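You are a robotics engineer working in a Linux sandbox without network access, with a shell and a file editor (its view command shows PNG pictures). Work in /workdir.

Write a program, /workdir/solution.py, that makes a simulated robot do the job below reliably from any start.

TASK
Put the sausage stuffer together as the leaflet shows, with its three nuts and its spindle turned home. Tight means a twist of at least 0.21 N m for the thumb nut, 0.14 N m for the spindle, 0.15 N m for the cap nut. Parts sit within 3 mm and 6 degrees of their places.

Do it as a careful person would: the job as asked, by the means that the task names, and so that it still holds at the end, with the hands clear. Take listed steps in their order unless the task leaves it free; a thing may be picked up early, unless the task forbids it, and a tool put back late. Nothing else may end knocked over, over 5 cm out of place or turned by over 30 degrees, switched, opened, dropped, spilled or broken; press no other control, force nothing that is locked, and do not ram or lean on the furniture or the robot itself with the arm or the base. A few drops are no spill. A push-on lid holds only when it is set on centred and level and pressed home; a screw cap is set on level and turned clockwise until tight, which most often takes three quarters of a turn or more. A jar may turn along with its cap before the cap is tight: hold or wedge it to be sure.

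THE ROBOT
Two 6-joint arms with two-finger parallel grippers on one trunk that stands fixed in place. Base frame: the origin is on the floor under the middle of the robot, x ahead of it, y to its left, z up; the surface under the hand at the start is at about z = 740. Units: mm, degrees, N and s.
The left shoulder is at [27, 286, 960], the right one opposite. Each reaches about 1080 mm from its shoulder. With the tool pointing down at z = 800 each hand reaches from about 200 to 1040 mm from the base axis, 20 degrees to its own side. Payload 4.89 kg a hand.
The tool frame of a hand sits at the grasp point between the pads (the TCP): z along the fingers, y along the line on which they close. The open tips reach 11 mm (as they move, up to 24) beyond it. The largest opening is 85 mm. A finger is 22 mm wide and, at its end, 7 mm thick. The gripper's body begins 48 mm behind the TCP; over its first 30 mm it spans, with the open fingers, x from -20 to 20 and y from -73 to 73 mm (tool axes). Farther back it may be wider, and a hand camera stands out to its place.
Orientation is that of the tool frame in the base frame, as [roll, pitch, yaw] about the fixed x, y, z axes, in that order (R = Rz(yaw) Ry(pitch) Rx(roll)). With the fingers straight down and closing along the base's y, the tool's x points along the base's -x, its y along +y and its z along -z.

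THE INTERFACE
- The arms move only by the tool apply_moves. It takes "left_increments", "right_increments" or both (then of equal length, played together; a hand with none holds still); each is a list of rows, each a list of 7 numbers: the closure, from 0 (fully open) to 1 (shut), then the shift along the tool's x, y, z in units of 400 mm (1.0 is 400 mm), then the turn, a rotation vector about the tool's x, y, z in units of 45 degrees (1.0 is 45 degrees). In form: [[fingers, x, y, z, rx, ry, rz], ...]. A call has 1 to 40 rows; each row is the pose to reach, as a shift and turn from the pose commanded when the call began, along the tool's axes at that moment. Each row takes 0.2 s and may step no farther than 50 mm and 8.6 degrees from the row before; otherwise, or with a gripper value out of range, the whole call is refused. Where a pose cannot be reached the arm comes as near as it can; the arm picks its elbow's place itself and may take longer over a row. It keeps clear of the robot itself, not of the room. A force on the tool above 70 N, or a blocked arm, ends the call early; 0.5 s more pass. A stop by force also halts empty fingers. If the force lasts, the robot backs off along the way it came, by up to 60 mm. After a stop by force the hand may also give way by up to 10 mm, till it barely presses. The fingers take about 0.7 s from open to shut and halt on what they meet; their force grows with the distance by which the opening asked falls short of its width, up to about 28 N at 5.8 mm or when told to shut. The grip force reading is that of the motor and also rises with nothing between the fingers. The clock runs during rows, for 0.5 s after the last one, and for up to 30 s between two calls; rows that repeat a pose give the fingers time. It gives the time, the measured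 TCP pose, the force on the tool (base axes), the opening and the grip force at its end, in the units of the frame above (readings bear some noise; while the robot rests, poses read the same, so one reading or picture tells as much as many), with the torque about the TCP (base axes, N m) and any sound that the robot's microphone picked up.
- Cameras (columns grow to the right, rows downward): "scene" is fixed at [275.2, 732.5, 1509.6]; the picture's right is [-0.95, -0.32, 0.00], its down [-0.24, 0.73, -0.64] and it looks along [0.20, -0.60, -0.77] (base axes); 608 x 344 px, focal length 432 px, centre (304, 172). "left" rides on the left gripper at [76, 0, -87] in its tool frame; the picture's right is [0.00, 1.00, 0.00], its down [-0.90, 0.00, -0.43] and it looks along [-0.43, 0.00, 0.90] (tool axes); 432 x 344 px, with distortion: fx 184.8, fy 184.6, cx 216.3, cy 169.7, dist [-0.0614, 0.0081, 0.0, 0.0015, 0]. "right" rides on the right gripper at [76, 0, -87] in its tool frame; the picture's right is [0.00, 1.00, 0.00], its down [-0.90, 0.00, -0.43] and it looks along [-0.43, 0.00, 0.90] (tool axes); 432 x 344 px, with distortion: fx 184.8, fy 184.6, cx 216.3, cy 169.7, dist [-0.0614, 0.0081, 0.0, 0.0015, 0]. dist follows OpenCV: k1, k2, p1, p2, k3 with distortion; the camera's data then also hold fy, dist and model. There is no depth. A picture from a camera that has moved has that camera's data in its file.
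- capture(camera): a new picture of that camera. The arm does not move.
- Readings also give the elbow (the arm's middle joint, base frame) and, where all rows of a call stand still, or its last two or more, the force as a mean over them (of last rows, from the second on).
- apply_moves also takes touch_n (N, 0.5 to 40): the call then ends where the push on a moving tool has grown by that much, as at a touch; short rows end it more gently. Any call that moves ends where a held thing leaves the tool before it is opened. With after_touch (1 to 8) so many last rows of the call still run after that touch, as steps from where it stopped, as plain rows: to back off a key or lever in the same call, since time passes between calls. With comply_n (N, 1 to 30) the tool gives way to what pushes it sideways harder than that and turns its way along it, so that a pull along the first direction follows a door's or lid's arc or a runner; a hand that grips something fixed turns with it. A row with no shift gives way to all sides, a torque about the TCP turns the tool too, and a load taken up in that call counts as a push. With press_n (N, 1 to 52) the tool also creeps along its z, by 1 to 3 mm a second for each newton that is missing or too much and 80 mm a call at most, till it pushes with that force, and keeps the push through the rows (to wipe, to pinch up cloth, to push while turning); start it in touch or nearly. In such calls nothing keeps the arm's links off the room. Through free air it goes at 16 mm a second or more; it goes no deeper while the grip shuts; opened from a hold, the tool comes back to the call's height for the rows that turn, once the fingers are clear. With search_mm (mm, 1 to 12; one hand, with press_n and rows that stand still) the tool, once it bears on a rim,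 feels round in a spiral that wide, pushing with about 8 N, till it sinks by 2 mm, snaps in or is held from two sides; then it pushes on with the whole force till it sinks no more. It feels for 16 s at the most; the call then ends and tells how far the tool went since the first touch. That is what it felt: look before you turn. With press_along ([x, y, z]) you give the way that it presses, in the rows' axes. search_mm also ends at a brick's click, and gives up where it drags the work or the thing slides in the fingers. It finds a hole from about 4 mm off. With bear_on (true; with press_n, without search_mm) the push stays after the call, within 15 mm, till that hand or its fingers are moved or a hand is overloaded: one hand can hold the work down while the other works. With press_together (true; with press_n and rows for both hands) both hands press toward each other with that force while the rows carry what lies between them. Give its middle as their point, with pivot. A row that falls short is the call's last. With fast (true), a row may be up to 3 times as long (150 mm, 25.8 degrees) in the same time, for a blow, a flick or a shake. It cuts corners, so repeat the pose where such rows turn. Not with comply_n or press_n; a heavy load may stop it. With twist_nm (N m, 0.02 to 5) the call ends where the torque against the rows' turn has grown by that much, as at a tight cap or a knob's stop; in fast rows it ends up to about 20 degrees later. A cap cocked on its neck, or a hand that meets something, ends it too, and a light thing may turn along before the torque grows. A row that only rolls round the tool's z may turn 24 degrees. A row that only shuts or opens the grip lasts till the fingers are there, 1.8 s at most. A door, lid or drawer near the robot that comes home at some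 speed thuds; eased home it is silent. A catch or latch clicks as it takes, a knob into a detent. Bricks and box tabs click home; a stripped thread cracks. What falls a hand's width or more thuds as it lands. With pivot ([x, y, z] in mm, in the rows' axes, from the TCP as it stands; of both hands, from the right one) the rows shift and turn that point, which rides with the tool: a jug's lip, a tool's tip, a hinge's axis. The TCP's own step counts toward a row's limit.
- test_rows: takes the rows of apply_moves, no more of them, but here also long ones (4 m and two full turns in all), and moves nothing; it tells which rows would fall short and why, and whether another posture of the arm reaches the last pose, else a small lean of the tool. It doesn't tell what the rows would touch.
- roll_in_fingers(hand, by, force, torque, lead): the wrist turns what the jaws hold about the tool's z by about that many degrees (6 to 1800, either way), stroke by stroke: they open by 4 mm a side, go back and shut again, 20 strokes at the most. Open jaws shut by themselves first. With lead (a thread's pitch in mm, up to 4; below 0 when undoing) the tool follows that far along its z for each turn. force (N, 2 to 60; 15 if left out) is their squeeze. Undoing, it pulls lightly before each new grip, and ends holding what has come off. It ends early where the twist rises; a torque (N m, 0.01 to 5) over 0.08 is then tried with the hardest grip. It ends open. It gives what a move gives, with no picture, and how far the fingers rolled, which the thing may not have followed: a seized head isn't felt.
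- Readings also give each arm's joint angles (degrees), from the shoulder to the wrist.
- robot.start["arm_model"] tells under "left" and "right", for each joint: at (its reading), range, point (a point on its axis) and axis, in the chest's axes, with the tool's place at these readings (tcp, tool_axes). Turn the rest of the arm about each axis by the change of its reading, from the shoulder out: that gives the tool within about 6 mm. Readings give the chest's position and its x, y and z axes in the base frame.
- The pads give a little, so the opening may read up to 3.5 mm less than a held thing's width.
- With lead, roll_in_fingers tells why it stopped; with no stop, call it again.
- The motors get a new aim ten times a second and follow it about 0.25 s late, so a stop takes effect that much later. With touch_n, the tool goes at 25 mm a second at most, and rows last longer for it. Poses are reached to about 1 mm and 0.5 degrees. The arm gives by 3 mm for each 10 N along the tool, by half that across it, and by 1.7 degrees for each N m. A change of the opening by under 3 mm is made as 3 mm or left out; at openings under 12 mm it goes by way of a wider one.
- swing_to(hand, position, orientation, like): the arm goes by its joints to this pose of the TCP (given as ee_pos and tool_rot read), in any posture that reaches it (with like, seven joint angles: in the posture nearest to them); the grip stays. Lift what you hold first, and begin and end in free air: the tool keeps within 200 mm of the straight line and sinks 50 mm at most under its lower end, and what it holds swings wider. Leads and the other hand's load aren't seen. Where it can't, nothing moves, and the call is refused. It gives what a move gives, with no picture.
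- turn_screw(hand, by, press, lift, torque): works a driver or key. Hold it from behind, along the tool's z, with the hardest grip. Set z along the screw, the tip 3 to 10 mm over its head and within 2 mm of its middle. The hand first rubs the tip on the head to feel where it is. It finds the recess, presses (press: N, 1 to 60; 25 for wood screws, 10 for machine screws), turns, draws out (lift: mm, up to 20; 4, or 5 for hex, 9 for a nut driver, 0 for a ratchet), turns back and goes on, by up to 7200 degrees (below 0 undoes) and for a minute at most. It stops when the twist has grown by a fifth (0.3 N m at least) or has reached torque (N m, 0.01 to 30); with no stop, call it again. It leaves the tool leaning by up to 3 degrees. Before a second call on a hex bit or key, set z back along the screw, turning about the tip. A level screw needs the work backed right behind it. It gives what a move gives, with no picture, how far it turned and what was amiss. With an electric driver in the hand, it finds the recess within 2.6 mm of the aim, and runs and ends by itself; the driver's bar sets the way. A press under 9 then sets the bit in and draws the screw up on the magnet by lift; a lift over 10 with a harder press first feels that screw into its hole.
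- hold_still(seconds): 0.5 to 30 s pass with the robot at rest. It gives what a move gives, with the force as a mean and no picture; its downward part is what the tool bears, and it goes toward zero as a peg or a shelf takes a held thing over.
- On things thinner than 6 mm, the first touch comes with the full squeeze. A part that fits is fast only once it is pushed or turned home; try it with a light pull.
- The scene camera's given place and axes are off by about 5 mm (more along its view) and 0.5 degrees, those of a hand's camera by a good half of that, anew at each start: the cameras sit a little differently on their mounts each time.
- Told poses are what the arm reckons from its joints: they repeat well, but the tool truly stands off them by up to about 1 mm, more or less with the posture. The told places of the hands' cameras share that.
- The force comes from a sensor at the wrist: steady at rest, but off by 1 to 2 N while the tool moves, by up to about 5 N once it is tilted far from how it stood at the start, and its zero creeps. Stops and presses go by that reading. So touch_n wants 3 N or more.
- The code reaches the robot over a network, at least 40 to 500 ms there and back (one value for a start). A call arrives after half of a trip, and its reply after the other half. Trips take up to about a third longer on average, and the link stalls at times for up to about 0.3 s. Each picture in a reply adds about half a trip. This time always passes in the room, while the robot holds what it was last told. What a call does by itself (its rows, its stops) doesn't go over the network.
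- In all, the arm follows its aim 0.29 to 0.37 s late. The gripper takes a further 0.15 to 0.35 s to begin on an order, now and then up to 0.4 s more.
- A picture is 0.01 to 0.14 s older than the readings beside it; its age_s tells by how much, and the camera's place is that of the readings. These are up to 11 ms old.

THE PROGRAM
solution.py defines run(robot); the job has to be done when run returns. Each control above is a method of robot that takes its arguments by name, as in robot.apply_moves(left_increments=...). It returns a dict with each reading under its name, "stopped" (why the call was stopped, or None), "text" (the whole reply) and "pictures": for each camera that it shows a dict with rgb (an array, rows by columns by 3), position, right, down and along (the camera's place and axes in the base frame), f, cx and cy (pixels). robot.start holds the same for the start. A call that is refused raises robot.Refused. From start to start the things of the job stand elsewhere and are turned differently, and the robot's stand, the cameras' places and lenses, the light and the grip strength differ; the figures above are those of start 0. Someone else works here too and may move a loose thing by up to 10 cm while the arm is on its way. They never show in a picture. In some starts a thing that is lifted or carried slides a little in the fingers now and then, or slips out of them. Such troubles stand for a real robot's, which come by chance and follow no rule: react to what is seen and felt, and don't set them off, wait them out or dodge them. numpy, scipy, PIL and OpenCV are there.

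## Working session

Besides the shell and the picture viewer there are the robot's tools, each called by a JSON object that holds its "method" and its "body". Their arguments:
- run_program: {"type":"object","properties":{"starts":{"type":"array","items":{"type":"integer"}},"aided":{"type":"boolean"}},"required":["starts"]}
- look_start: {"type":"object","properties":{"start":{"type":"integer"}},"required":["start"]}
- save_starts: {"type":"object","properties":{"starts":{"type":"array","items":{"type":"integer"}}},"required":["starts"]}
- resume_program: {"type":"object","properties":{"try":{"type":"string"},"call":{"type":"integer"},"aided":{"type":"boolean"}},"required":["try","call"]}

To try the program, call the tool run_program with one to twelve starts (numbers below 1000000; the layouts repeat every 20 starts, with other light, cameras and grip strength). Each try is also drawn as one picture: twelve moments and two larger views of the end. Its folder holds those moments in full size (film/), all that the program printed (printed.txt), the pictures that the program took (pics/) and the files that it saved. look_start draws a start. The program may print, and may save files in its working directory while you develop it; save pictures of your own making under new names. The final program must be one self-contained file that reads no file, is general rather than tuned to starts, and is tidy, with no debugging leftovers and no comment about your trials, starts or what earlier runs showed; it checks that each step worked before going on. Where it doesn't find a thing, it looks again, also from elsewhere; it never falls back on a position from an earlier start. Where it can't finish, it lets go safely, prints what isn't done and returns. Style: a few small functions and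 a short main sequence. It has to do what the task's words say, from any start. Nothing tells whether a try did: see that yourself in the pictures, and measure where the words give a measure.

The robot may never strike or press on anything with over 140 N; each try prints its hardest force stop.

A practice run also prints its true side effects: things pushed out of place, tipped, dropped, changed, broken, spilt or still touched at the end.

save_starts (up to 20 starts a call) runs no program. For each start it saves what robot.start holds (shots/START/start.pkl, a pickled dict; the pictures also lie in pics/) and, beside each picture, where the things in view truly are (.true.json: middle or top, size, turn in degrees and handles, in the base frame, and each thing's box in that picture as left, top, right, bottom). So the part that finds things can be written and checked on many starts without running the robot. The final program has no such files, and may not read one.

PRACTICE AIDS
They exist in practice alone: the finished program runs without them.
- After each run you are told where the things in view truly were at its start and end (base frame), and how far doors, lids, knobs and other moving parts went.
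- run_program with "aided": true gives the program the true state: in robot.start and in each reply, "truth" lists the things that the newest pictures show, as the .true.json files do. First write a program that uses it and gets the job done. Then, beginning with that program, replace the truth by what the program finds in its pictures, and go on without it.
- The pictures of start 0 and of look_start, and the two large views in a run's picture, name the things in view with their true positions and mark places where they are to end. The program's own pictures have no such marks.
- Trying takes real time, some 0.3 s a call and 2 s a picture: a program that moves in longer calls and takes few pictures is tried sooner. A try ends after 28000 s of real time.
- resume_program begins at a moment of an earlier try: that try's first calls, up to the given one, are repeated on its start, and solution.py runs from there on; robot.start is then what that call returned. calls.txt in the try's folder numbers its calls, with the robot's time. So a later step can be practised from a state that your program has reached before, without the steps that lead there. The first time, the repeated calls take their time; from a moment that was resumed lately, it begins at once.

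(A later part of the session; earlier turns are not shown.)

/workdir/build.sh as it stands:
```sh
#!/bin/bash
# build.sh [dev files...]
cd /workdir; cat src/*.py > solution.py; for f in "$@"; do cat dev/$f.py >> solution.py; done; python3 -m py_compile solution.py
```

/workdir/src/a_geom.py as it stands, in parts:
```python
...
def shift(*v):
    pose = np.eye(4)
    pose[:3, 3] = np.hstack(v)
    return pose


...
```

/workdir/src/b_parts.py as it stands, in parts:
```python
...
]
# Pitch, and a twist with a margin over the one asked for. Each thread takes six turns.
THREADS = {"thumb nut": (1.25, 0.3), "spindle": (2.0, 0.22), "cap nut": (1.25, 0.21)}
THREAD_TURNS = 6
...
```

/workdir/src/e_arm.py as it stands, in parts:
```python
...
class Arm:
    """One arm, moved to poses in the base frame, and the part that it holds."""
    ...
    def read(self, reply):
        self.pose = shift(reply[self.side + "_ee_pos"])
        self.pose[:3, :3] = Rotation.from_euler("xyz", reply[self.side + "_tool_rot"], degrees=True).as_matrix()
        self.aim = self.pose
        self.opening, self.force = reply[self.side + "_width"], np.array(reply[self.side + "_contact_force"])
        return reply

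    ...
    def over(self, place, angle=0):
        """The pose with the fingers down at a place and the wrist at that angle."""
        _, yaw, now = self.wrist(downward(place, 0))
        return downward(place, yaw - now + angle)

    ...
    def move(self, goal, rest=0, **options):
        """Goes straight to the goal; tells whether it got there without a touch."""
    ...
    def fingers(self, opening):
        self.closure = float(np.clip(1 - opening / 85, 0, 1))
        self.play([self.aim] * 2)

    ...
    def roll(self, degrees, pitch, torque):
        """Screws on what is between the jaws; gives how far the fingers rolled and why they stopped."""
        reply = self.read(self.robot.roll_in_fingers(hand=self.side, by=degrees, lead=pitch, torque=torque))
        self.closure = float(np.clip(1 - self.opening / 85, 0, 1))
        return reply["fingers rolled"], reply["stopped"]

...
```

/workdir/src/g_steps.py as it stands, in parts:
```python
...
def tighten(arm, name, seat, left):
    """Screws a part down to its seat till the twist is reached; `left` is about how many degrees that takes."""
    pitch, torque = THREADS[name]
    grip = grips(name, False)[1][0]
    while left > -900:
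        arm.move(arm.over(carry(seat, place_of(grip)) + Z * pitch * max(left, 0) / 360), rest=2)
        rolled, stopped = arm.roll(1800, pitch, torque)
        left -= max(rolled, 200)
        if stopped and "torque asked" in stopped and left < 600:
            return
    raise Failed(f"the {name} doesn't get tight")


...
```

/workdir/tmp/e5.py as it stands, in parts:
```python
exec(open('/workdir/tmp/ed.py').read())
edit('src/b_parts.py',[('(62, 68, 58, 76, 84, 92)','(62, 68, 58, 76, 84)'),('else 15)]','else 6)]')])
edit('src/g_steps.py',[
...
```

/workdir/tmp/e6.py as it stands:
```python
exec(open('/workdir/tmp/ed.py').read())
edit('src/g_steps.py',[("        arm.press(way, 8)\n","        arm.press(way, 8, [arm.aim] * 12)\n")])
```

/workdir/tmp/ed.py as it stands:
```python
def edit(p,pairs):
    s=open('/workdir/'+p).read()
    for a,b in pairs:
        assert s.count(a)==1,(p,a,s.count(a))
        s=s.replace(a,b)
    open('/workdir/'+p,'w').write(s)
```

{"method": "resume_program", "body": {"try": "034_start110", "call": 297, "aided": true}}

```text
start 110: the program ran to its end; ended at 935 s after 2 calls; force stops 0; side effects: none; picture: runs/037_start110/film.png
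truly, at the start (base frame, mm): stuffer stand middle [508.0, 122.0, 833.0], turned -100.0 degrees; sealing ring middle [445.0, 485.0, 754.0], turned -90.0 degrees; filled barrel middle [575.0, 493.0, 786.0], turned -30.0 degrees; piston middle [422.0, -80.0, 763.0], turned -87.0 degrees; barrel cover middle [612.0, -71.0, 755.0], turned -87.0 degrees; yoke middle [571.0, -233.0, 752.0], turned 3.0 degrees; hand grip middle [515.0, -70.0, 752.0], turned -87.0 degrees; stuffing tube middle [591.0, 354.0, 757.0], turned 39.0 degrees; locking clip middle [445.0, 360.0, 773.0], turned -90.0 degrees; thumb nut middle [566.0, -164.0, 750.0], turned 24.0 degrees; thumb nut middle [425.0, -259.0, 750.0], turned 59.0 degrees; spindle middle [471.0, -164.0, 756.0], turned 162.0 degrees; cap nut middle [392.0, -178.0, 752.0], turned 90.0 degrees; sausage stuffer leaflet middle [815.0, 130.0, 873.0], turned -90.0 degrees; salt shaker middle [800.0, -620.0, 898.0], turned -90.0 degrees; spindle tray middle [521.0, -144.0, 753.0], turned -87.0 degrees
truly, at the end (base frame, mm): stuffer stand middle [508.0, 122.0, 833.0], turned -100.0 degrees; filled barrel middle [525.0, 119.0, 839.0], turned -90.0 degrees; barrel cover middle [525.0, 119.0, 887.0], turned -67.0 degrees; yoke middle [526.0, 119.0, 906.0], turned 80.0 degrees; hand grip middle [515.0, -70.0, 752.0], turned -87.0 degrees; stuffing tube middle [431.0, 135.0, 771.0], turned -100.0 degrees; locking clip middle [449.0, 131.0, 783.0], turned 80.0 degrees; thumb nut middle [566.0, -164.0, 750.0], turned 24.0 degrees; thumb nut middle [514.0, 54.0, 921.0], turned 9.0 degrees; spindle middle [470.0, -165.0, 757.0], turned -146.0 degrees; cap nut middle [392.0, -178.0, 752.0], turned 90.0 degrees; spindle tray middle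 [521.0, -144.0, 753.0], turned -87.0 degrees; sausage stuffer leaflet middle [815.0, 130.0, 873.0], turned -90.0 degrees; barrel tray middle [530.0, 425.0, 752.0], turned -90.0 degrees
['time_s: 933.8', 'right_ee_pos: [514.3, 54.3, 940.9]', 'right_tool_rot: [-179.8, 0.3, -127.9]', 'right_contact_force: [-0.8, -1.1, -0.4]', 'right_mean force: [-0.33, -1.05, -0.69]', 'right_wrist_torque: [0.15, -0.1, 0.02]', 'right_width: 45.6', 'right_finger_force: 0.0', 'fingers rolled: 521.0', 'strokes: 7']
[([566.0, -164.0, 750.0], 24.0, 0), ([514.0, 54.0, 921.0], 9.0, 0)]
[([566.0, -164.0, 750.0], 24.0, 0), ([514.0, 54.0, 921.0], 9.0, 0)]
```

{"method": "resume_program", "body": {"try": "034_start110", "call": 299, "aided": true}}

```text
start 110: the program ran to its end; ended at 1005 s after 2 calls; force stops 0; side effects: none; picture: runs/038_start110/film.png
truly, at the start (base frame, mm): stuffer stand middle [508.0, 122.0, 833.0], turned -100.0 degrees; sealing ring middle [445.0, 485.0, 754.0], turned -90.0 degrees; filled barrel middle [575.0, 493.0, 786.0], turned -30.0 degrees; piston middle [422.0, -80.0, 763.0], turned -87.0 degrees; barrel cover middle [612.0, -71.0, 755.0], turned -87.0 degrees; yoke middle [571.0, -233.0, 752.0], turned 3.0 degrees; hand grip middle [515.0, -70.0, 752.0], turned -87.0 degrees; stuffing tube middle [591.0, 354.0, 757.0], turned 39.0 degrees; locking clip middle [445.0, 360.0, 773.0], turned -90.0 degrees; thumb nut middle [566.0, -164.0, 750.0], turned 24.0 degrees; thumb nut middle [425.0, -259.0, 750.0], turned 59.0 degrees; spindle middle [471.0, -164.0, 756.0], turned 162.0 degrees; cap nut middle [392.0, -178.0, 752.0], turned 90.0 degrees; sausage stuffer leaflet middle [815.0, 130.0, 873.0], turned -90.0 degrees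; salt shaker middle [800.0, -620.0, 898.0], turned -90.0 degrees; spindle tray middle [521.0, -144.0, 753.0], turned -87.0 degrees
truly, at the end (base frame, mm): stuffer stand middle [508.0, 122.0, 833.0], turned -100.0 degrees; filled barrel middle [525.0, 119.0, 839.0], turned -90.0 degrees; barrel cover middle [525.0, 119.0, 887.0], turned -67.0 degrees; yoke middle [526.0, 119.0, 906.0], turned 80.0 degrees; hand grip middle [515.0, -70.0, 752.0], turned -87.0 degrees; stuffing tube middle [431.0, 135.0, 771.0], turned -100.0 degrees; locking clip middle [449.0, 131.0, 783.0], turned 80.0 degrees; thumb nut middle [566.0, -164.0, 750.0], turned 24.0 degrees; thumb nut middle [514.0, 54.0, 921.0], turned 8.0 degrees; spindle middle [470.0, -165.0, 757.0], turned -146.0 degrees; cap nut middle [392.0, -178.0, 752.0], turned 90.0 degrees; spindle tray middle [521.0, -144.0, 753.0], turned -87.0 degrees; sausage stuffer leaflet middle [815.0, 130.0, 873.0], turned -90.0 degrees; barrel tray middle [530.0, 425.0, 752.0], turned -90.0 degrees
['time_s: 1003.5', 'right_ee_pos: [513.9, 54.0, 940.9]', 'right_tool_rot: [-179.9, -0.2, -66.9]', 'right_contact_force: [-0.3, -1.0, -1.2]', 'right_mean force: [-0.18, -0.88, -1.34]', 'right_wrist_torque: [0.13, -0.04, 0.03]', 'right_width: 45.6', 'right_finger_force: 0.0', 'fingers rolled: 521.0', 'strokes: 8']
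[([566.0, -164.0, 750.0], 24.0, 0), ([514.0, 54.0, 921.0], 8.0, 0)]
[([566.0, -164.0, 750.0], 24.0, 0), ([514.0, 54.0, 921.0], 8.0, 0)]
```

```bash
cd /workdir; cat > dev/t1.py <<'EOF'
def run(robot):
    arm=Arm(robot,'right'); arm.closure=1-arm.opening/85
    p0=arm.over([514.1,54.1,941.0])
    def direct(dz):
        arm.move(shift(Z*dz)@p0,rest=2); arm.fingers(0); out=[]
        for k in range(10):
            a=arm.aim; rows=[[1,0,0,0,0,0,i*2/45] for i in (1,2,3)]
            r=arm.read(robot.apply_moves(right_increments=rows)); out.append(r['right_wrist_torque'][2])
        print('direct dz',dz,out,'grip',r['right_finger_force'],'w',r['right_width']); arm.fingers(44)
    for force,torque in ((22,0.3),(22,0.26),(30,0.3),(30,0.26),(30,0.24)):
        arm.move(p0,rest=2)
        r=robot.roll_in_fingers(hand='right',by=600,lead=0.1,torque=torque,force=force); arm.read(r); arm.closure=1-arm.opening/85
        print(force,torque,r['time_s'],r['fingers rolled'],r['strokes'],r['stopped'],[l for l in r['text'].split('\n') if 'sound' in l or 'heard' in l])
    for dz in (0,3,-2): direct(dz)
    arm.move(shift(Z*50)@p0,rest=2)
    print([(t['centre'],t['yaw']) for t in robot.capture(camera='right')['truth'] if t['name']=='thumb nut'])
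EOF
./build.sh harness log t1
```

```text
(no output)
```

{"method": "resume_program", "body": {"try": "034_start110", "call": 294, "aided": true}}

```text
start 110: the program ran to its end; ended at 1185 s after 52 calls; force stops 0; side effects: none; picture: runs/039_start110/film.png
truly, at the start (base frame, mm): stuffer stand middle [508.0, 122.0, 833.0], turned -100.0 degrees; sealing ring middle [445.0, 485.0, 754.0], turned -90.0 degrees; filled barrel middle [575.0, 493.0, 786.0], turned -30.0 degrees; piston middle [422.0, -80.0, 763.0], turned -87.0 degrees; barrel cover middle [612.0, -71.0, 755.0], turned -87.0 degrees; yoke middle [571.0, -233.0, 752.0], turned 3.0 degrees; hand grip middle [515.0, -70.0, 752.0], turned -87.0 degrees; stuffing tube middle [591.0, 354.0, 757.0], turned 39.0 degrees; locking clip middle [445.0, 360.0, 773.0], turned -90.0 degrees; thumb nut middle [566.0, -164.0, 750.0], turned 24.0 degrees; thumb nut middle [425.0, -259.0, 750.0], turned 59.0 degrees; spindle middle [471.0, -164.0, 756.0], turned 162.0 degrees; cap nut middle [392.0, -178.0, 752.0], turned 90.0 degrees; sausage stuffer leaflet middle [815.0, 130.0, 873.0], turned -90.0 degrees; salt shaker middle [800.0, -620.0, 898.0], turned -90.0 degrees; spindle tray middle [521.0, -144.0, 753.0], turned -87.0 degrees
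truly, at the end (base frame, mm): stuffer stand middle [508.0, 122.0, 833.0], turned -100.0 degrees; filled barrel middle [525.0, 119.0, 839.0], turned -90.0 degrees; barrel cover middle [525.0, 119.0, 887.0], turned -67.0 degrees; yoke middle [526.0, 119.0, 906.0], turned 80.0 degrees; hand grip middle [515.0, -70.0, 752.0], turned -87.0 degrees; stuffing tube middle [431.0, 135.0, 771.0], turned -100.0 degrees; locking clip middle [449.0, 131.0, 783.0], turned 80.0 degrees; thumb nut middle [566.0, -164.0, 750.0], turned 24.0 degrees; thumb nut middle [514.0, 54.0, 921.0], turned 10.0 degrees; spindle middle [470.0, -165.0, 757.0], turned -146.0 degrees; cap nut middle [392.0, -178.0, 752.0], turned 90.0 degrees; spindle tray middle [521.0, -144.0, 753.0], turned -87.0 degrees; sausage stuffer leaflet middle [815.0, 130.0, 873.0], turned -90.0 degrees; barrel tray middle [530.0, 425.0, 752.0], turned -90.0 degrees
22 0.3 932.6 600.0 7 None []
22 0.26 963.8 185.0 4 the twist at the wrist rose to the torque asked for []
30 0.3 1027.2 600.0 7 None []
30 0.26 1099.3 362.0 9 the twist at the wrist rose to the torque asked for []
30 0.24 1116.2 9.0 2 the twist at the wrist rose to the torque asked for []
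direct dz 0 [0.01, 0.31, 0.23, 0.19, 0.1, 0.01, 0.3, 0.23, 0.16, 0.11] grip 20.8 w 29.7
direct dz 3 [0.01, 0.31, 0.24, 0.12, 0.07, -0.01, 0.28, 0.18, 0.16, 0.08] grip 20.7 w 29.7
direct dz -2 [0.02, 0.33, 0.23, 0.18, 0.12, 0.01, 0.34, 0.25, 0.18, 0.11] grip 20.7 w 29.7
[([566.0, -164.0, 750.0], 24.0), ([514.0, 54.0, 921.0], 10.0)]
```

```bash
cd /workdir; cat > tmp/e1.py <<'EOF'
exec(open('/workdir/tmp/ed.py').read())
edit('src/b_parts.py',[
('''# Pitch, and a twist with a margin over the one asked for. Each thread takes six turns.
THREADS = {"thumb nut": (1.25, 0.3), "spindle": (2.0, 0.22), "cap nut": (1.25, 0.21)}''',
'''# Pitch, and the twist from which the part is tight. Each thread takes six turns.
THREADS = {"thumb nut": (1.25, 0.21), "spindle": (2.0, 0.14), "cap nut": (1.25, 0.15)}'''),
])
edit('src/g_steps.py',[
('''    """Screws a part down to its seat till the twist is reached; `left` is about how many degrees that takes."""
    pitch, torque = THREADS[name]
''','''    """Screws a part down to its seat till it is tight; `left` is about how many degrees that takes.

    If the pads slip on the part once it is home, a smaller margin over the twist has to do.
    """
    pitch, tight = THREADS[name]
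'''),
('''    while left > -900:''','''    while left > -2000:'''),
('''arm.roll(1800, pitch, torque)''','''arm.roll(1800, pitch, tight + (0.075 if left > 0 else 0.035))'''),
])
EOF
python3 tmp/e1.py; sed -n 314,362p runs/034_start110/calls.txt | awk '{printf "%s:%s:%s ",$1,$2,substr($4,1,3)}'; echo; ls runs/034_start110/pics | grep png | awk -F_ '$1>=340 && $1<=445' | tr '\n' ' '
```

```text
314:1121.4:app 315:1125.9:app 316:1131.0:app 317:1132.7:app 318:1133.0:cap 319:1137.8:app 320:1140.3:app 321:1140.6:cap 322:1149.6:app 323:1151.5:app 324:1156.0:app 325:1157.6:app 326:1159.2:app 327:1160.7:app 328:1161.0:cap 329:1163.7:app 330:1165.4:app 331:1167.0:app 332:1170.1:app 333:1173.9:app 334:1175.1:app 335:1176.9:app 336:1177.3:cap 337:1181.7:app 338:1182.0:cap 339:1186.9:app 340:1190.0:app 341:1190.3:cap 342:1193.6:app 343:1197.4:app 344:1199.7:app 345:1200.0:cap 346:1202.8:app 347:1203.2:cap 348:1206.1:app 349:1206.4:cap 350:1209.1:app 351:1209.4:cap 352:1212.0:app 353:1215.4:app 354:1218.7:app 355:1219.0:cap 356:1221.7:app 357:1222.0:cap 358:1225.0:app 359:1225.3:cap 360:1228.1:app 361:1228.4:cap 362:1257.3:app 
353_left.png 361_left.png 367_right.png 370_right.png 378_right.png 386_left.png 388_left.png 391_left.png 395_right.png 397_right.png 399_right.png 401_right.png 406_left.png 408_left.png 410_left.png 412_left.png 418_right.png 421_right.png 429_right.png 434_right.png 439_right.png 
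```

```bash
cd /workdir && ./build.sh && wc -l solution.py && awk 'length>120' solution.py | head; diff -r src tmp/src_034; python -c "import solution"
```

```text
1144 solution.py
diff -r src/b_parts.py tmp/src_034/b_parts.py
80,81c80,81
< # Pitch, and the twist from which the part is tight. Each thread takes six turns.
< THREADS = {"thumb nut": (1.25, 0.21), "spindle": (2.0, 0.14), "cap nut": (1.25, 0.15)}
---
> # Pitch, and a twist with a margin over the one asked for. Each thread takes six turns.
> THREADS = {"thumb nut": (1.25, 0.3), "spindle": (2.0, 0.22), "cap nut": (1.25, 0.21)}
diff -r src/g_steps.py tmp/src_034/g_steps.py
192,196c192,193
<     """Screws a part down to its seat till it is tight; `left` is about how many degrees that takes.
< 
<     If the pads slip on the part once it is home, a smaller margin over the twist has to do.
<     """
<     pitch, tight = THREADS[name]
---
>     """Screws a part down to its seat till the twist is reached; `left` is about how many degrees that takes."""
>     pitch, torque = THREADS[name]
198c195
<     while left > -2000:
---
>     while left > -900:
200c197
<         rolled, stopped = arm.roll(1800, pitch, tight + (0.075 if left > 0 else 0.035))
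---
>         rolled, stopped = arm.roll(1800, pitch, torque)
```

```bash
cd /workdir && sed -n 1,420p solution.py
```

```text
"""Puts the sausage stuffer together in the order of its leaflet.

Every part is a small model of boxes and cylinders. Colour tells roughly where it lies, the model's
edges are then fitted to the hand cameras' pictures, on the table, in the fingers and once in place.
Poses are 4 x 4 matrices; units are mm, degrees, N and N m.
"""
import cv2
import numpy as np
from scipy.spatial.transform import Rotation

X, Y, Z = np.eye(3)
TABLE = 740.0


class Failed(Exception):
    """A step didn't work."""


# ---------------------------------------------------------------- geometry

def unit(v):
    return v / (np.linalg.norm(v, axis=-1, keepdims=True) + 1e-12)


def heading(degrees):
    return np.array([np.cos(np.radians(degrees)), np.sin(np.radians(degrees)), 0.0])


def azimuth(v):
    return np.degrees(np.arctan2(v[1], v[0]))


def shift(*v):
    pose = np.eye(4)
    pose[:3, 3] = np.hstack(v)
    return pose


def turn(vector):
    pose = np.eye(4)
    pose[:3, :3] = cv2.Rodrigues(np.radians(np.asarray(vector, float)))[0]
    return pose


def turn_of(pose):
    return Rotation.from_matrix(pose[:3, :3]).as_rotvec(degrees=True)


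def place_of(pose):
    return pose[:3, 3].copy()


def inverse(pose):
    return np.linalg.inv(pose)


def carry(pose, points):
    return points @ pose[:3, :3].T + pose[:3, 3]


def swing(a, b):
    """The shortest turn that takes direction a to direction b, as a rotation vector."""
    axis = np.cross(a, b)
    return unit(axis) * np.degrees(np.arctan2(np.linalg.norm(axis), a @ b))


def downward(place, yaw, lean=(0, 0, 0)):
    """The tool pose with the fingers down and the camera on the side `yaw`, then leant."""
    return shift(place) @ turn(lean) @ turn(Z * (yaw + 180)) @ turn(Y * 180)


class Solid:
    """A box, or a cylinder along its own z with a bore and a taper."""

    def __init__(self, pose, half, bore=None, taper=0.0):
        self.pose, self.half, self.bore, self.taper = pose, np.array(half, float), bore, taper

    def moved(self, pose):
        return Solid(pose @ self.pose, self.half, self.bore, self.taper)

    def distance(self, points):
        q = carry(inverse(self.pose), points)
        d = np.abs(q) - self.half
        if self.bore is not None:
            r = np.hypot(q[..., 0], q[..., 1])
            d = np.stack([np.maximum(r - self.half[0], self.bore - r if self.bore else -99), d[..., 2]], -1)
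        return np.linalg.norm(np.maximum(d, 0), axis=-1) + np.minimum(d.max(-1), 0)

    def skin(self, spacing=5.5):
        """Points all over the solid's surface."""
        steps = [np.linspace(-half, half, int(2 * half / spacing) + 2) for half in self.half]
        points = carry(self.pose, np.stack(np.meshgrid(*steps), -1).reshape(-1, 3))
        depth = -self.distance(points)
        return points[(depth > -0.5) & (depth < (0.5 if self.bore is None else spacing))]

    def hides(self, points, eye):
        """Whether the solid stands between each point and the eye."""
        back = inverse(self.pose)
        p = carry(back, points)
        d = carry(back, eye) - p + 1e-9
        half = self.half - min(0.4 + abs(self.taper), self.half.min() / 2)
        ends = np.sort([(-half - p) / d, (half - p) / d], axis=0)
        first, last = np.maximum(ends[0].max(1), 0), np.minimum(ends[1].min(1), 1)
        if self.bore is None:
            return first < last
        p, d = p[:, :2], d[:, :2]
        middle = -(p * d).sum(1) / (d * d).sum(1)
        span = np.sqrt(np.maximum(middle ** 2 - ((p * p).sum(1) - half[0] ** 2) / (d * d).sum(1), 0))
        first, last = np.maximum(first, middle - span), np.minimum(last, middle + span)
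        widest = np.maximum(*(np.linalg.norm(p + d * t[:, None], axis=1) for t in (first, last)))
        return (first < last) & (widest > self.bore + 0.4)

    def edges(self, eye):
        """Rows of point, direction and 1 for an outline or 0 for a crease, as seen from the eye."""
        eye = carry(inverse(self.pose), eye)
        rows = np.vstack(self._box_edges(eye) if self.bore is None else self._round_edges(eye))
        return np.column_stack([carry(self.pose, rows[:, :3]), rows[:, 3:6] @ self.pose[:3, :3].T, rows[:, 6]])

    @staticmethod
    def _line(a, b, outline):
        count = int(np.clip(np.linalg.norm(b - a) / 3, 2, 24))
        t = (np.arange(count)[:, None] + 0.7) / (count + 0.4)
        return np.column_stack([a + (b - a) * t, np.tile([*unit(b - a), outline], (count, 1))])

    def _box_edges(self, eye):
        lines = []
        for i, j, k in ((0, 1, 2), (1, 2, 0), (2, 0, 1)):
            for s, t in ((1, 1), (1, -1), (-1, 1), (-1, -1)):
                a, b = np.zeros((2, 3))
                a[[i, j, k]], b[[i, j, k]] = self.half[[i, j, k]] * [[-1, s, t], [1, s, t]]
                faces = int(s * eye[j] > self.half[j]) + int(t * eye[k] > self.half[k])
                if faces:
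                    lines.append(self._line(a, b, faces == 1))
        return lines or [np.zeros((0, 7))]

    def _round_edges(self, eye):
        radius, _, height = self.half
        lines = []
        for end in (-1, 1):
            for r, outward in ((radius + end * self.taper, 1), (self.bore, -1))[:1 + (self.bore > 0)]:
                angle = np.linspace(0, 2 * np.pi, int(np.clip(2 * r, 12, 60)), endpoint=False)
                c, s, zero = np.cos(angle), np.sin(angle), 0 * angle
                wall, face = outward * (c * eye[0] + s * eye[1] - r) > 0, end * eye[2] > height
                circle = np.column_stack([r * c, r * s, zero + end * height, -s, c, zero, wall != face])
                lines.append(circle[wall | face])
        away = np.hypot(eye[0], eye[1])
        for side in (-1, 1) if away > radius + 1 else ():
            out = heading(azimuth(eye) + side * np.degrees(np.arccos(radius / away)))
            up = Z * height + out * self.taper
            lines.append(self._line(out * radius - up, out * radius + up, 1))
        return lines


def box(x0, x1, y0, y1, z0, z1):
    return Solid(shift((x0 + x1) / 2, (y0 + y1) / 2, (z0 + z1) / 2), np.abs([x1 - x0, y1 - y0, z1 - z0]) / 2)


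def cylinder(z0, z1, radius, bore=0.0, taper=0.0, x=0.0):
    return Solid(shift(x, 0, (z0 + z1) / 2), (radius, radius, (z1 - z0) / 2), bore, taper)


def moved(solids, pose):
    return [solid.moved(pose) for solid in solids]


def middle_of(solids):
    sizes = [solid.half.prod() for solid in solids]
    return np.average([place_of(solid.pose) for solid in solids], axis=0, weights=sizes)


def skin_of(solids):
    return np.vstack([solid.skin() for solid in solids])


def distances(points, solids, within=30):
    """The points' distances from each of the solids that are near."""
    low, high = points.min(0), points.max(0)
    reach = np.linalg.norm(high - low) / 2 + within
    return [solid.distance(points) for solid in solids if solid.distance((low + high) / 2) < reach]


def clearance(points, solids, within=30):
    return min([within] + [gap.min() for gap in distances(points, solids, within)])


def apart(a, b):
    """How far two poses' origins are from each other, and the angle between their z axes."""
    return np.linalg.norm(place_of(a) - place_of(b)), np.linalg.norm(swing(a[:3, 2], b[:3, 2]))


# ---------------------------------------------------------------- the parts
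# The stand's frame: origin on the table under the barrel, x toward a rod, the outlet along -y.
# Each part's frame: z along the way it is put on, origin at the end that goes first.

ROD = 66.0
OUTLET = shift(0, -68, 32) @ turn(X * 90)
TRAY_SOLIDS = [box(-160, 160, -140, 140, 0, 4)] + [solid for s in (-1, 1) for solid in (
    box(s * 156, s * 160, -140, 140, 0, 14), box(-160, 160, s * 136, s * 140, 0, 14))]
SHAPES = {
    "stand": [box(-89.7, 89.7, -94.7, 59.7, 3, 11), cylinder(11, 52, 46), cylinder(52, 62.5, 46, 40.8),
              cylinder(51, 52, 11.5), cylinder(-23, 0, 17.1, 11.8).moved(OUTLET)]
    + [solid for s in (-1, 1) for solid in (
        cylinder(11, 158, 6.5, x=s * ROD), cylinder(158, 186, 3.7, x=s * ROD),
        box(s * 20, s * 32, -73.6, -66, 11, 41), box(s * 20, s * 32, -87, -79.3, 11, 41))],
    "tube": [cylinder(0, 25.7, 10), cylinder(25.7, 29, 15.8), cylinder(29, 104.3, 8.85, taper=-0.7),
             cylinder(106.4, 106.5, 5.8)],
    "clip": [box(-25.5, 25.5, -2.5, 2.5, 30, 57), box(-25.5, -11, -2.5, 2.5, 2, 30), box(11, 25.5, -2.5, 2.5, 2, 30)],
    "ring": [cylinder(0.8, 4.6, 39.9, 30.1)],
    "barrel": [cylinder(0, 84, 40.1, 37), cylinder(1, 54.3, 37.1)],
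    "piston": [cylinder(0.3, 13.4, 36.5), cylinder(13.4, 35.5, 10.9)],
    "cover": [cylinder(0, 6, 36.5, 12), cylinder(6, 10, 42.8, 12), cylinder(10, 21.5, 19.6, 12)],
    "yoke": [box(-81.7, 81.7, -14.8, 14.8, 0, 15.7), cylinder(15.6, 15.7, 7.4),
             cylinder(15.6, 15.7, 4.4, x=-ROD), cylinder(15.6, 15.7, 4.4, x=ROD)],
    "thumb nut": [cylinder(-0.3, 12.6, 13.95, 4.1, taper=-0.1)],
    "spindle": [cylinder(0, 58.7, 6.8), cylinder(58.7, 72, 13), cylinder(72, 86, 5.8), cylinder(86, 97.4, 3.8)],
    "hand grip": [cylinder(0, 11, 35.9, 30.7), cylinder(0, 5, 27.5, 12.9), cylinder(0, 16, 13, 7.6)],
    "cap nut": [cylinder(0.9, 16.2, 12.9, taper=-0.1)],
    "blue tray": TRAY_SOLIDS + [box(-92, -78, -95, -35, 4, 18), box(-108, -104, 10, 110, 4, 12),
                                box(-66, -62, 10, 110, 4, 12), box(20, 26, -79, -49, 4, 25),
                                box(92, 98, -79, -49, 4, 25)],
    "green tray": TRAY_SOLIDS + [cylinder(4, 24, 12, 8.5).moved(shift(0, -5, 0))],
}


def lying(height, middle):
    return shift(0, 0, height) @ turn(Y * 90) @ shift(0, 0, -middle)


def is_lying(pose):
    return abs(pose[2, 2]) < 0.5


# Hue, saturation and brightness: the usual value of each and how far it strays.
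COLOURS = {
    "red": (5, 7, 0.8, 0.25, 0.6, 0.6), "orange": (18.5, 5, 0.73, 0.13, 0.75, 0.4),
    "yellow": (44, 8, 0.78, 0.2, 0.7, 0.5), "white": (35, 999, 0.15, 0.14, 0.9, 0.35),
    "black": (30, 999, 0.17, 0.15, 0.25, 0.2), "steel": (35, 60, 0.15, 0.15, 0.5, 0.4),
    "meat": (11, 7, 0.5, 0.15, 0.4, 0.2), "blue": (225, 30, 0.45, 0.3, 0.5, 0.5),
    "green": (110, 35, 0.4, 0.28, 0.45, 0.5), "wood": (31, 9, 0.53, 0.16, 0.55, 0.45),
}

# Each thing's colour, and the ways it may rest: pose over the table, height of its clearest outline,
# and the turn about the vertical after which it looks the same.
ON_TRAY, ON_RAILS = shift(0, 0, 4), shift(0, 0, 12)
LOOKS = {
    "stand": ("red", [(np.eye(4), 10.5, 360)]),
    "blue tray": ("blue", [(np.eye(4), 12, 180)]),
    "green tray": ("green", [(np.eye(4), 12, 180)]),
    "barrel": ("meat", [(ON_TRAY, 88, 0)]),
    "ring": ("orange", [(ON_RAILS, 16.5, 0), (ON_TRAY, 8.5, 0)]),
    "piston": ("white", [(ON_TRAY, 17, 0)]),
    "cover": ("red", [(ON_TRAY, 13, 0)]),
    "yoke": ("red", [(shift(0, 0, 3), 17, 180)]),
    "hand grip": ("black", [(ON_TRAY, 14, 0)]),
    "tube": ("white", [(lying(20, 53), 20, 360)]),
    "clip": ("yellow", [(ON_TRAY, 61, 180), (lying(6.5, 29) @ turn(Z * 90), 8.5, 360)]),
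    "thumb nut": ("yellow", [(ON_TRAY, 16, 0)]),
    "cap nut": ("yellow", [(ON_TRAY, 20, 0)]),
    "spindle": ("steel", [(lying(17, 49), 17, 360), (ON_TRAY, 75, 0)]),
}


# The leaflet's steps: the part, its seat in the stand's frame, and how deep it goes in before it is turned.
STEPS = [
    ("tube", OUTLET @ shift(0, 0, -25.5), 25.5), ("clip", shift(0, -76.45, 14), 27), ("ring", shift(0, 0, 52), 0),
    ("barrel", shift(0, 0, 57), 5.5), ("piston", shift(0, 0, 112), 30), ("cover", shift(0, 0, 136), 6),
    ("yoke", shift(0, 0, 158), 28), ("thumb nut", shift(ROD, 0, 174), 4.5), ("thumb nut", shift(-ROD, 0, 174), 4.5),
    ("spindle", shift(0, 0, 150.6), 12), ("hand grip", shift(0, 0, 223), 26), ("cap nut", shift(0, 0, 239), 2.5),
]
# Pitch, and the twist from which the part is tight. Each thread takes six turns.
THREADS = {"thumb nut": (1.25, 0.21), "spindle": (2.0, 0.14), "cap nut": (1.25, 0.15)}
THREAD_TURNS = 6

# The width between the pads, and places for the finger tips in the part's frame, the best first.
END_GRIPS = {
    "clip": (5, [(0, 0, 42)]),
    "ring": (11, [(0, y, z) for z in (-4.5, 0.8) for y in (35, -35)]),
    "barrel": (79.5, [(0, 0, 55), (0, 0, 66)]),
    "piston": (22, [(0, 0, 20)]),
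    "cover": (39.7, [(0, 0, 12)]),
    "yoke": (30, [(x, 0, z) for x in (0, -22, 22, -40, 40) for z in (3, 7, 11)]),
    "thumb nut": (29.8, [(0, 0, 3), (0, 0, 7)]),
    "spindle": (27.7, [(0, 0, 59)]),
    "hand grip": (75, [(0, 0, 2), (0, 0, 5)]),
    "cap nut": (26.6, [(0, 0, 4), (0, 0, 8)]),
}
SIDE_GRIPS = {
    "tube": (18, [(depth, 0, z) for depth in (8, 5) for z in (62, 68, 58, 76, 84)]),
    "spindle": (13, [(depth, 0, z) for depth in (7, 4) for z in (32, 40, 24, 16)]),
    "clip": (51, [(1.7, 0, 26)]),
}


def tip_reach(opening):
    """How far the finger tips stand beyond the TCP."""
    return 11 + 57.15 * (np.sqrt(1 - (opening / 114.3 - 0.0924) ** 2) - 0.759)


def finger_solids(opening):
    """Tips, fingers and knuckles, in the tool's frame."""
    tip, pad = tip_reach(opening), opening / 2
    return [solid for s in (-1, 1) for solid in (
        box(-11, 11, s * pad, s * (pad + 7), tip - 11, tip), box(-11, 11, s * pad, s * (pad + 13), tip - 38, tip - 11),
        box(-17, 17, s * (pad + 1.5), s * (pad + 31), -48, tip - 40))]


def hand_solids(opening):
    """The fingers with their links, the gripper's body, the wrist and the camera, in the tool's frame."""
    links, body = 50 + opening * 0.3, 64 + opening * 0.12
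    return finger_solids(opening) + [
        box(-20, 20, -links, links, -62, -46), box(-20, 20, -body, body, -96, -62), cylinder(-240, -96, 40),
        box(-54, -30, -16, 16, -116, -80), box(38, 98, -20, 20, -125, -80)]


def grips(name, from_side, tilt=0):
    """The part's width and the tool's poses for holding it, in its frame, tilted about the line between the pads."""
    width, places = (SIDE_GRIPS if from_side else END_GRIPS)[name]
    ways = [turn(Y * -90) @ turn(Z * yaw) for yaw in (180, 0)] if from_side else [np.eye(4)]
    tool = turn(X * 180) @ turn(Y * tilt) @ shift(Z * -tip_reach(width))
    return width, [shift(place) @ way @ tool for way in ways for place in places]


def dipped(name, grip):
    """The grip as it is at the seat. A finger on the ring stops at the cup's rim, so its far side goes in first."""
    if name != "ring":
        return grip
    return shift(Z * 17) @ turn(unit(np.cross(place_of(grip), Z)) * 9) @ grip


def stances(name, pose, grip):
    """The tool's poses for a grip on a part at `pose`, wherever the part looks the same."""
    if is_lying(grip):
        plumb = min(np.arange(0, 360, 0.5), key=lambda spin: (pose @ turn(Z * spin) @ grip)[2, 2])
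        return [pose @ turn(Z * (plumb + lean)) @ grip for lean in ((0,) if name == "clip" else (0, -12, 12, -24, 24))]
    return [pose @ turn(Z * spin) @ grip for spin in range(0, 360, 180 if name in ("clip", "yoke") else 6)]


# ---------------------------------------------------------------- fitting models to pictures

CAMERA = shift(76, 0, -86.6) @ turn(Z * 90) @ turn(X * -25.5)


class View:
    """A hand camera's picture, with the tool's pose and opening when it was taken."""

    def __init__(self, picture, mount, tool, opening):
        self.rgb, self.mount, self.tool = picture["rgb"], mount, tool
        self.hand = moved([*finger_solids(opening), box(-20, 20, -60, 60, -96, -52)], tool)
        self.focal = np.array([picture["f"], picture["fy"]])
        self.centre = np.array([picture["cx"], picture["cy"]]) - 0.5
        self.lens = picture["dist"]
        self.smooth = cv2.GaussianBlur(np.sqrt(self.rgb.astype(np.float32) / 255), (0, 0), 0.6)
        self.free = self.free_pixels()

    def camera(self, mount=None):
        mount = self.mount if mount is None else mount
        return self.tool @ CAMERA @ shift(mount[:3]) @ turn(mount[3:])

    def dim_highlights(self):
        """Lets edges of hue count far more than those of brightness, which glints and shadows make as well."""
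        grey = self.smooth.mean(2, keepdims=True)
        self.smooth = 0.3 * grey + 2.1 * (self.smooth - grey) / (grey + 0.1)

    def free_pixels(self):
        """A mask of the picture that is 0 on the hand and at the border."""
        free = np.zeros(self.rgb.shape[:2], np.float32)
        free[1:-1, 1:-1] = 1
        for solid in self.hand:
            corners = carry(solid.pose, solid.half * (np.indices((2, 2, 2)).reshape(3, -1).T * 2 - 1))
            cv2.fillConvexPoly(free, cv2.convexHull(self.pixels(corners).astype(np.int32)), 0)
        return cv2.blur(cv2.erode(free, np.ones((11, 11))), (5, 5))

    def pixels(self, points, mount=None):
        q = carry(inverse(self.camera(mount)), points)
        x, y = np.clip(np.moveaxis(q[..., :2] / np.maximum(q[..., 2:], 1), -1, 0), -2.5, 2.5)
        k1, k2, p1, p2, k3 = self.lens
        r2 = x * x + y * y
        gain = 1 + r2 * (k1 + r2 * (k2 + r2 * k3))
        bent = [x * gain + 2 * p1 * x * y + p2 * (r2 + 2 * x * x), y * gain + p1 * (r2 + 2 * y * y) + 2 * p2 * x * y]
        return np.stack(bent, -1) * self.focal + self.centre

    def shows(self, points, solids=()):
        """Whether each point is in the picture and not behind the hand or one of the solids."""
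        pixels = self.pixels(points)
        seen = ((pixels > 4) & (pixels < np.array(self.rgb.shape[1::-1]) - 5)).all(-1)
        for solid in [*solids, *self.hand]:
            seen[seen] = ~solid.hides(points[seen], place_of(self.camera()))
        return seen

    def sample(self, image, pixels):
        pixels = pixels.astype(np.float32)
        return cv2.remap(image, pixels[..., 0], pixels[..., 1], cv2.INTER_LINEAR, borderMode=cv2.BORDER_REPLICATE)


def visible_edges(view, solids, others):
    """Points on the solids' visible edges, the edges' directions in the picture, and weights."""
    rows = np.vstack([solid.edges(place_of(view.camera())) for solid in solids])
    rows = rows[view.shows(rows[:, :3], [*solids, *others])]
    if not len(rows):
        return [], [], []
    pixels = view.pixels(rows[:, :3])
    along = unit(view.pixels(rows[:, :3] + rows[:, 3:6] * 0.2) - pixels)
    outline = rows[:, 6] > 0
    gaps = pixels[:, None] - pixels[outline]
    across = np.abs(gaps[..., 0] * along[:, None, 1] - gaps[..., 1] * along[:, None, 0])
    crowded = ((across < 2.5) & (np.linalg.norm(gaps, axis=-1) < 5) & (np.abs(along @ along[outline].T) > 0.9)).any(1)
    keep = outline | ~crowded
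    return rows[keep, :3], along[keep], np.where(outline, 1.0, 0.3)[keep]


def nearest_edges(view, pixels, along, reach):
    """The strongest colour edge within `reach` pixels across each model edge: place, normal, clearness."""
    normal = along[:, ::-1] * [-1, 1]
    steps = np.arange(-reach - 1, reach + 1.01, 0.25)
    lines = pixels[:, None] + normal[:, None] * steps[:, None]
    profile = sum(view.sample(view.smooth, lines + k * along[:, None]) for k in (-1, 0, 1)) / 3
    slope = np.linalg.norm(profile[:, 4:] - profile[:, :-4], axis=2)
    before, here, after, steps = slope[:, :-2], slope[:, 1:-1], slope[:, 2:], steps[3:-3]
    peaks = here * (here >= before) * (here > after) * np.exp(-0.5 * (steps / reach) ** 2)
    best = np.arange(len(pixels)), peaks.argmax(1)
```

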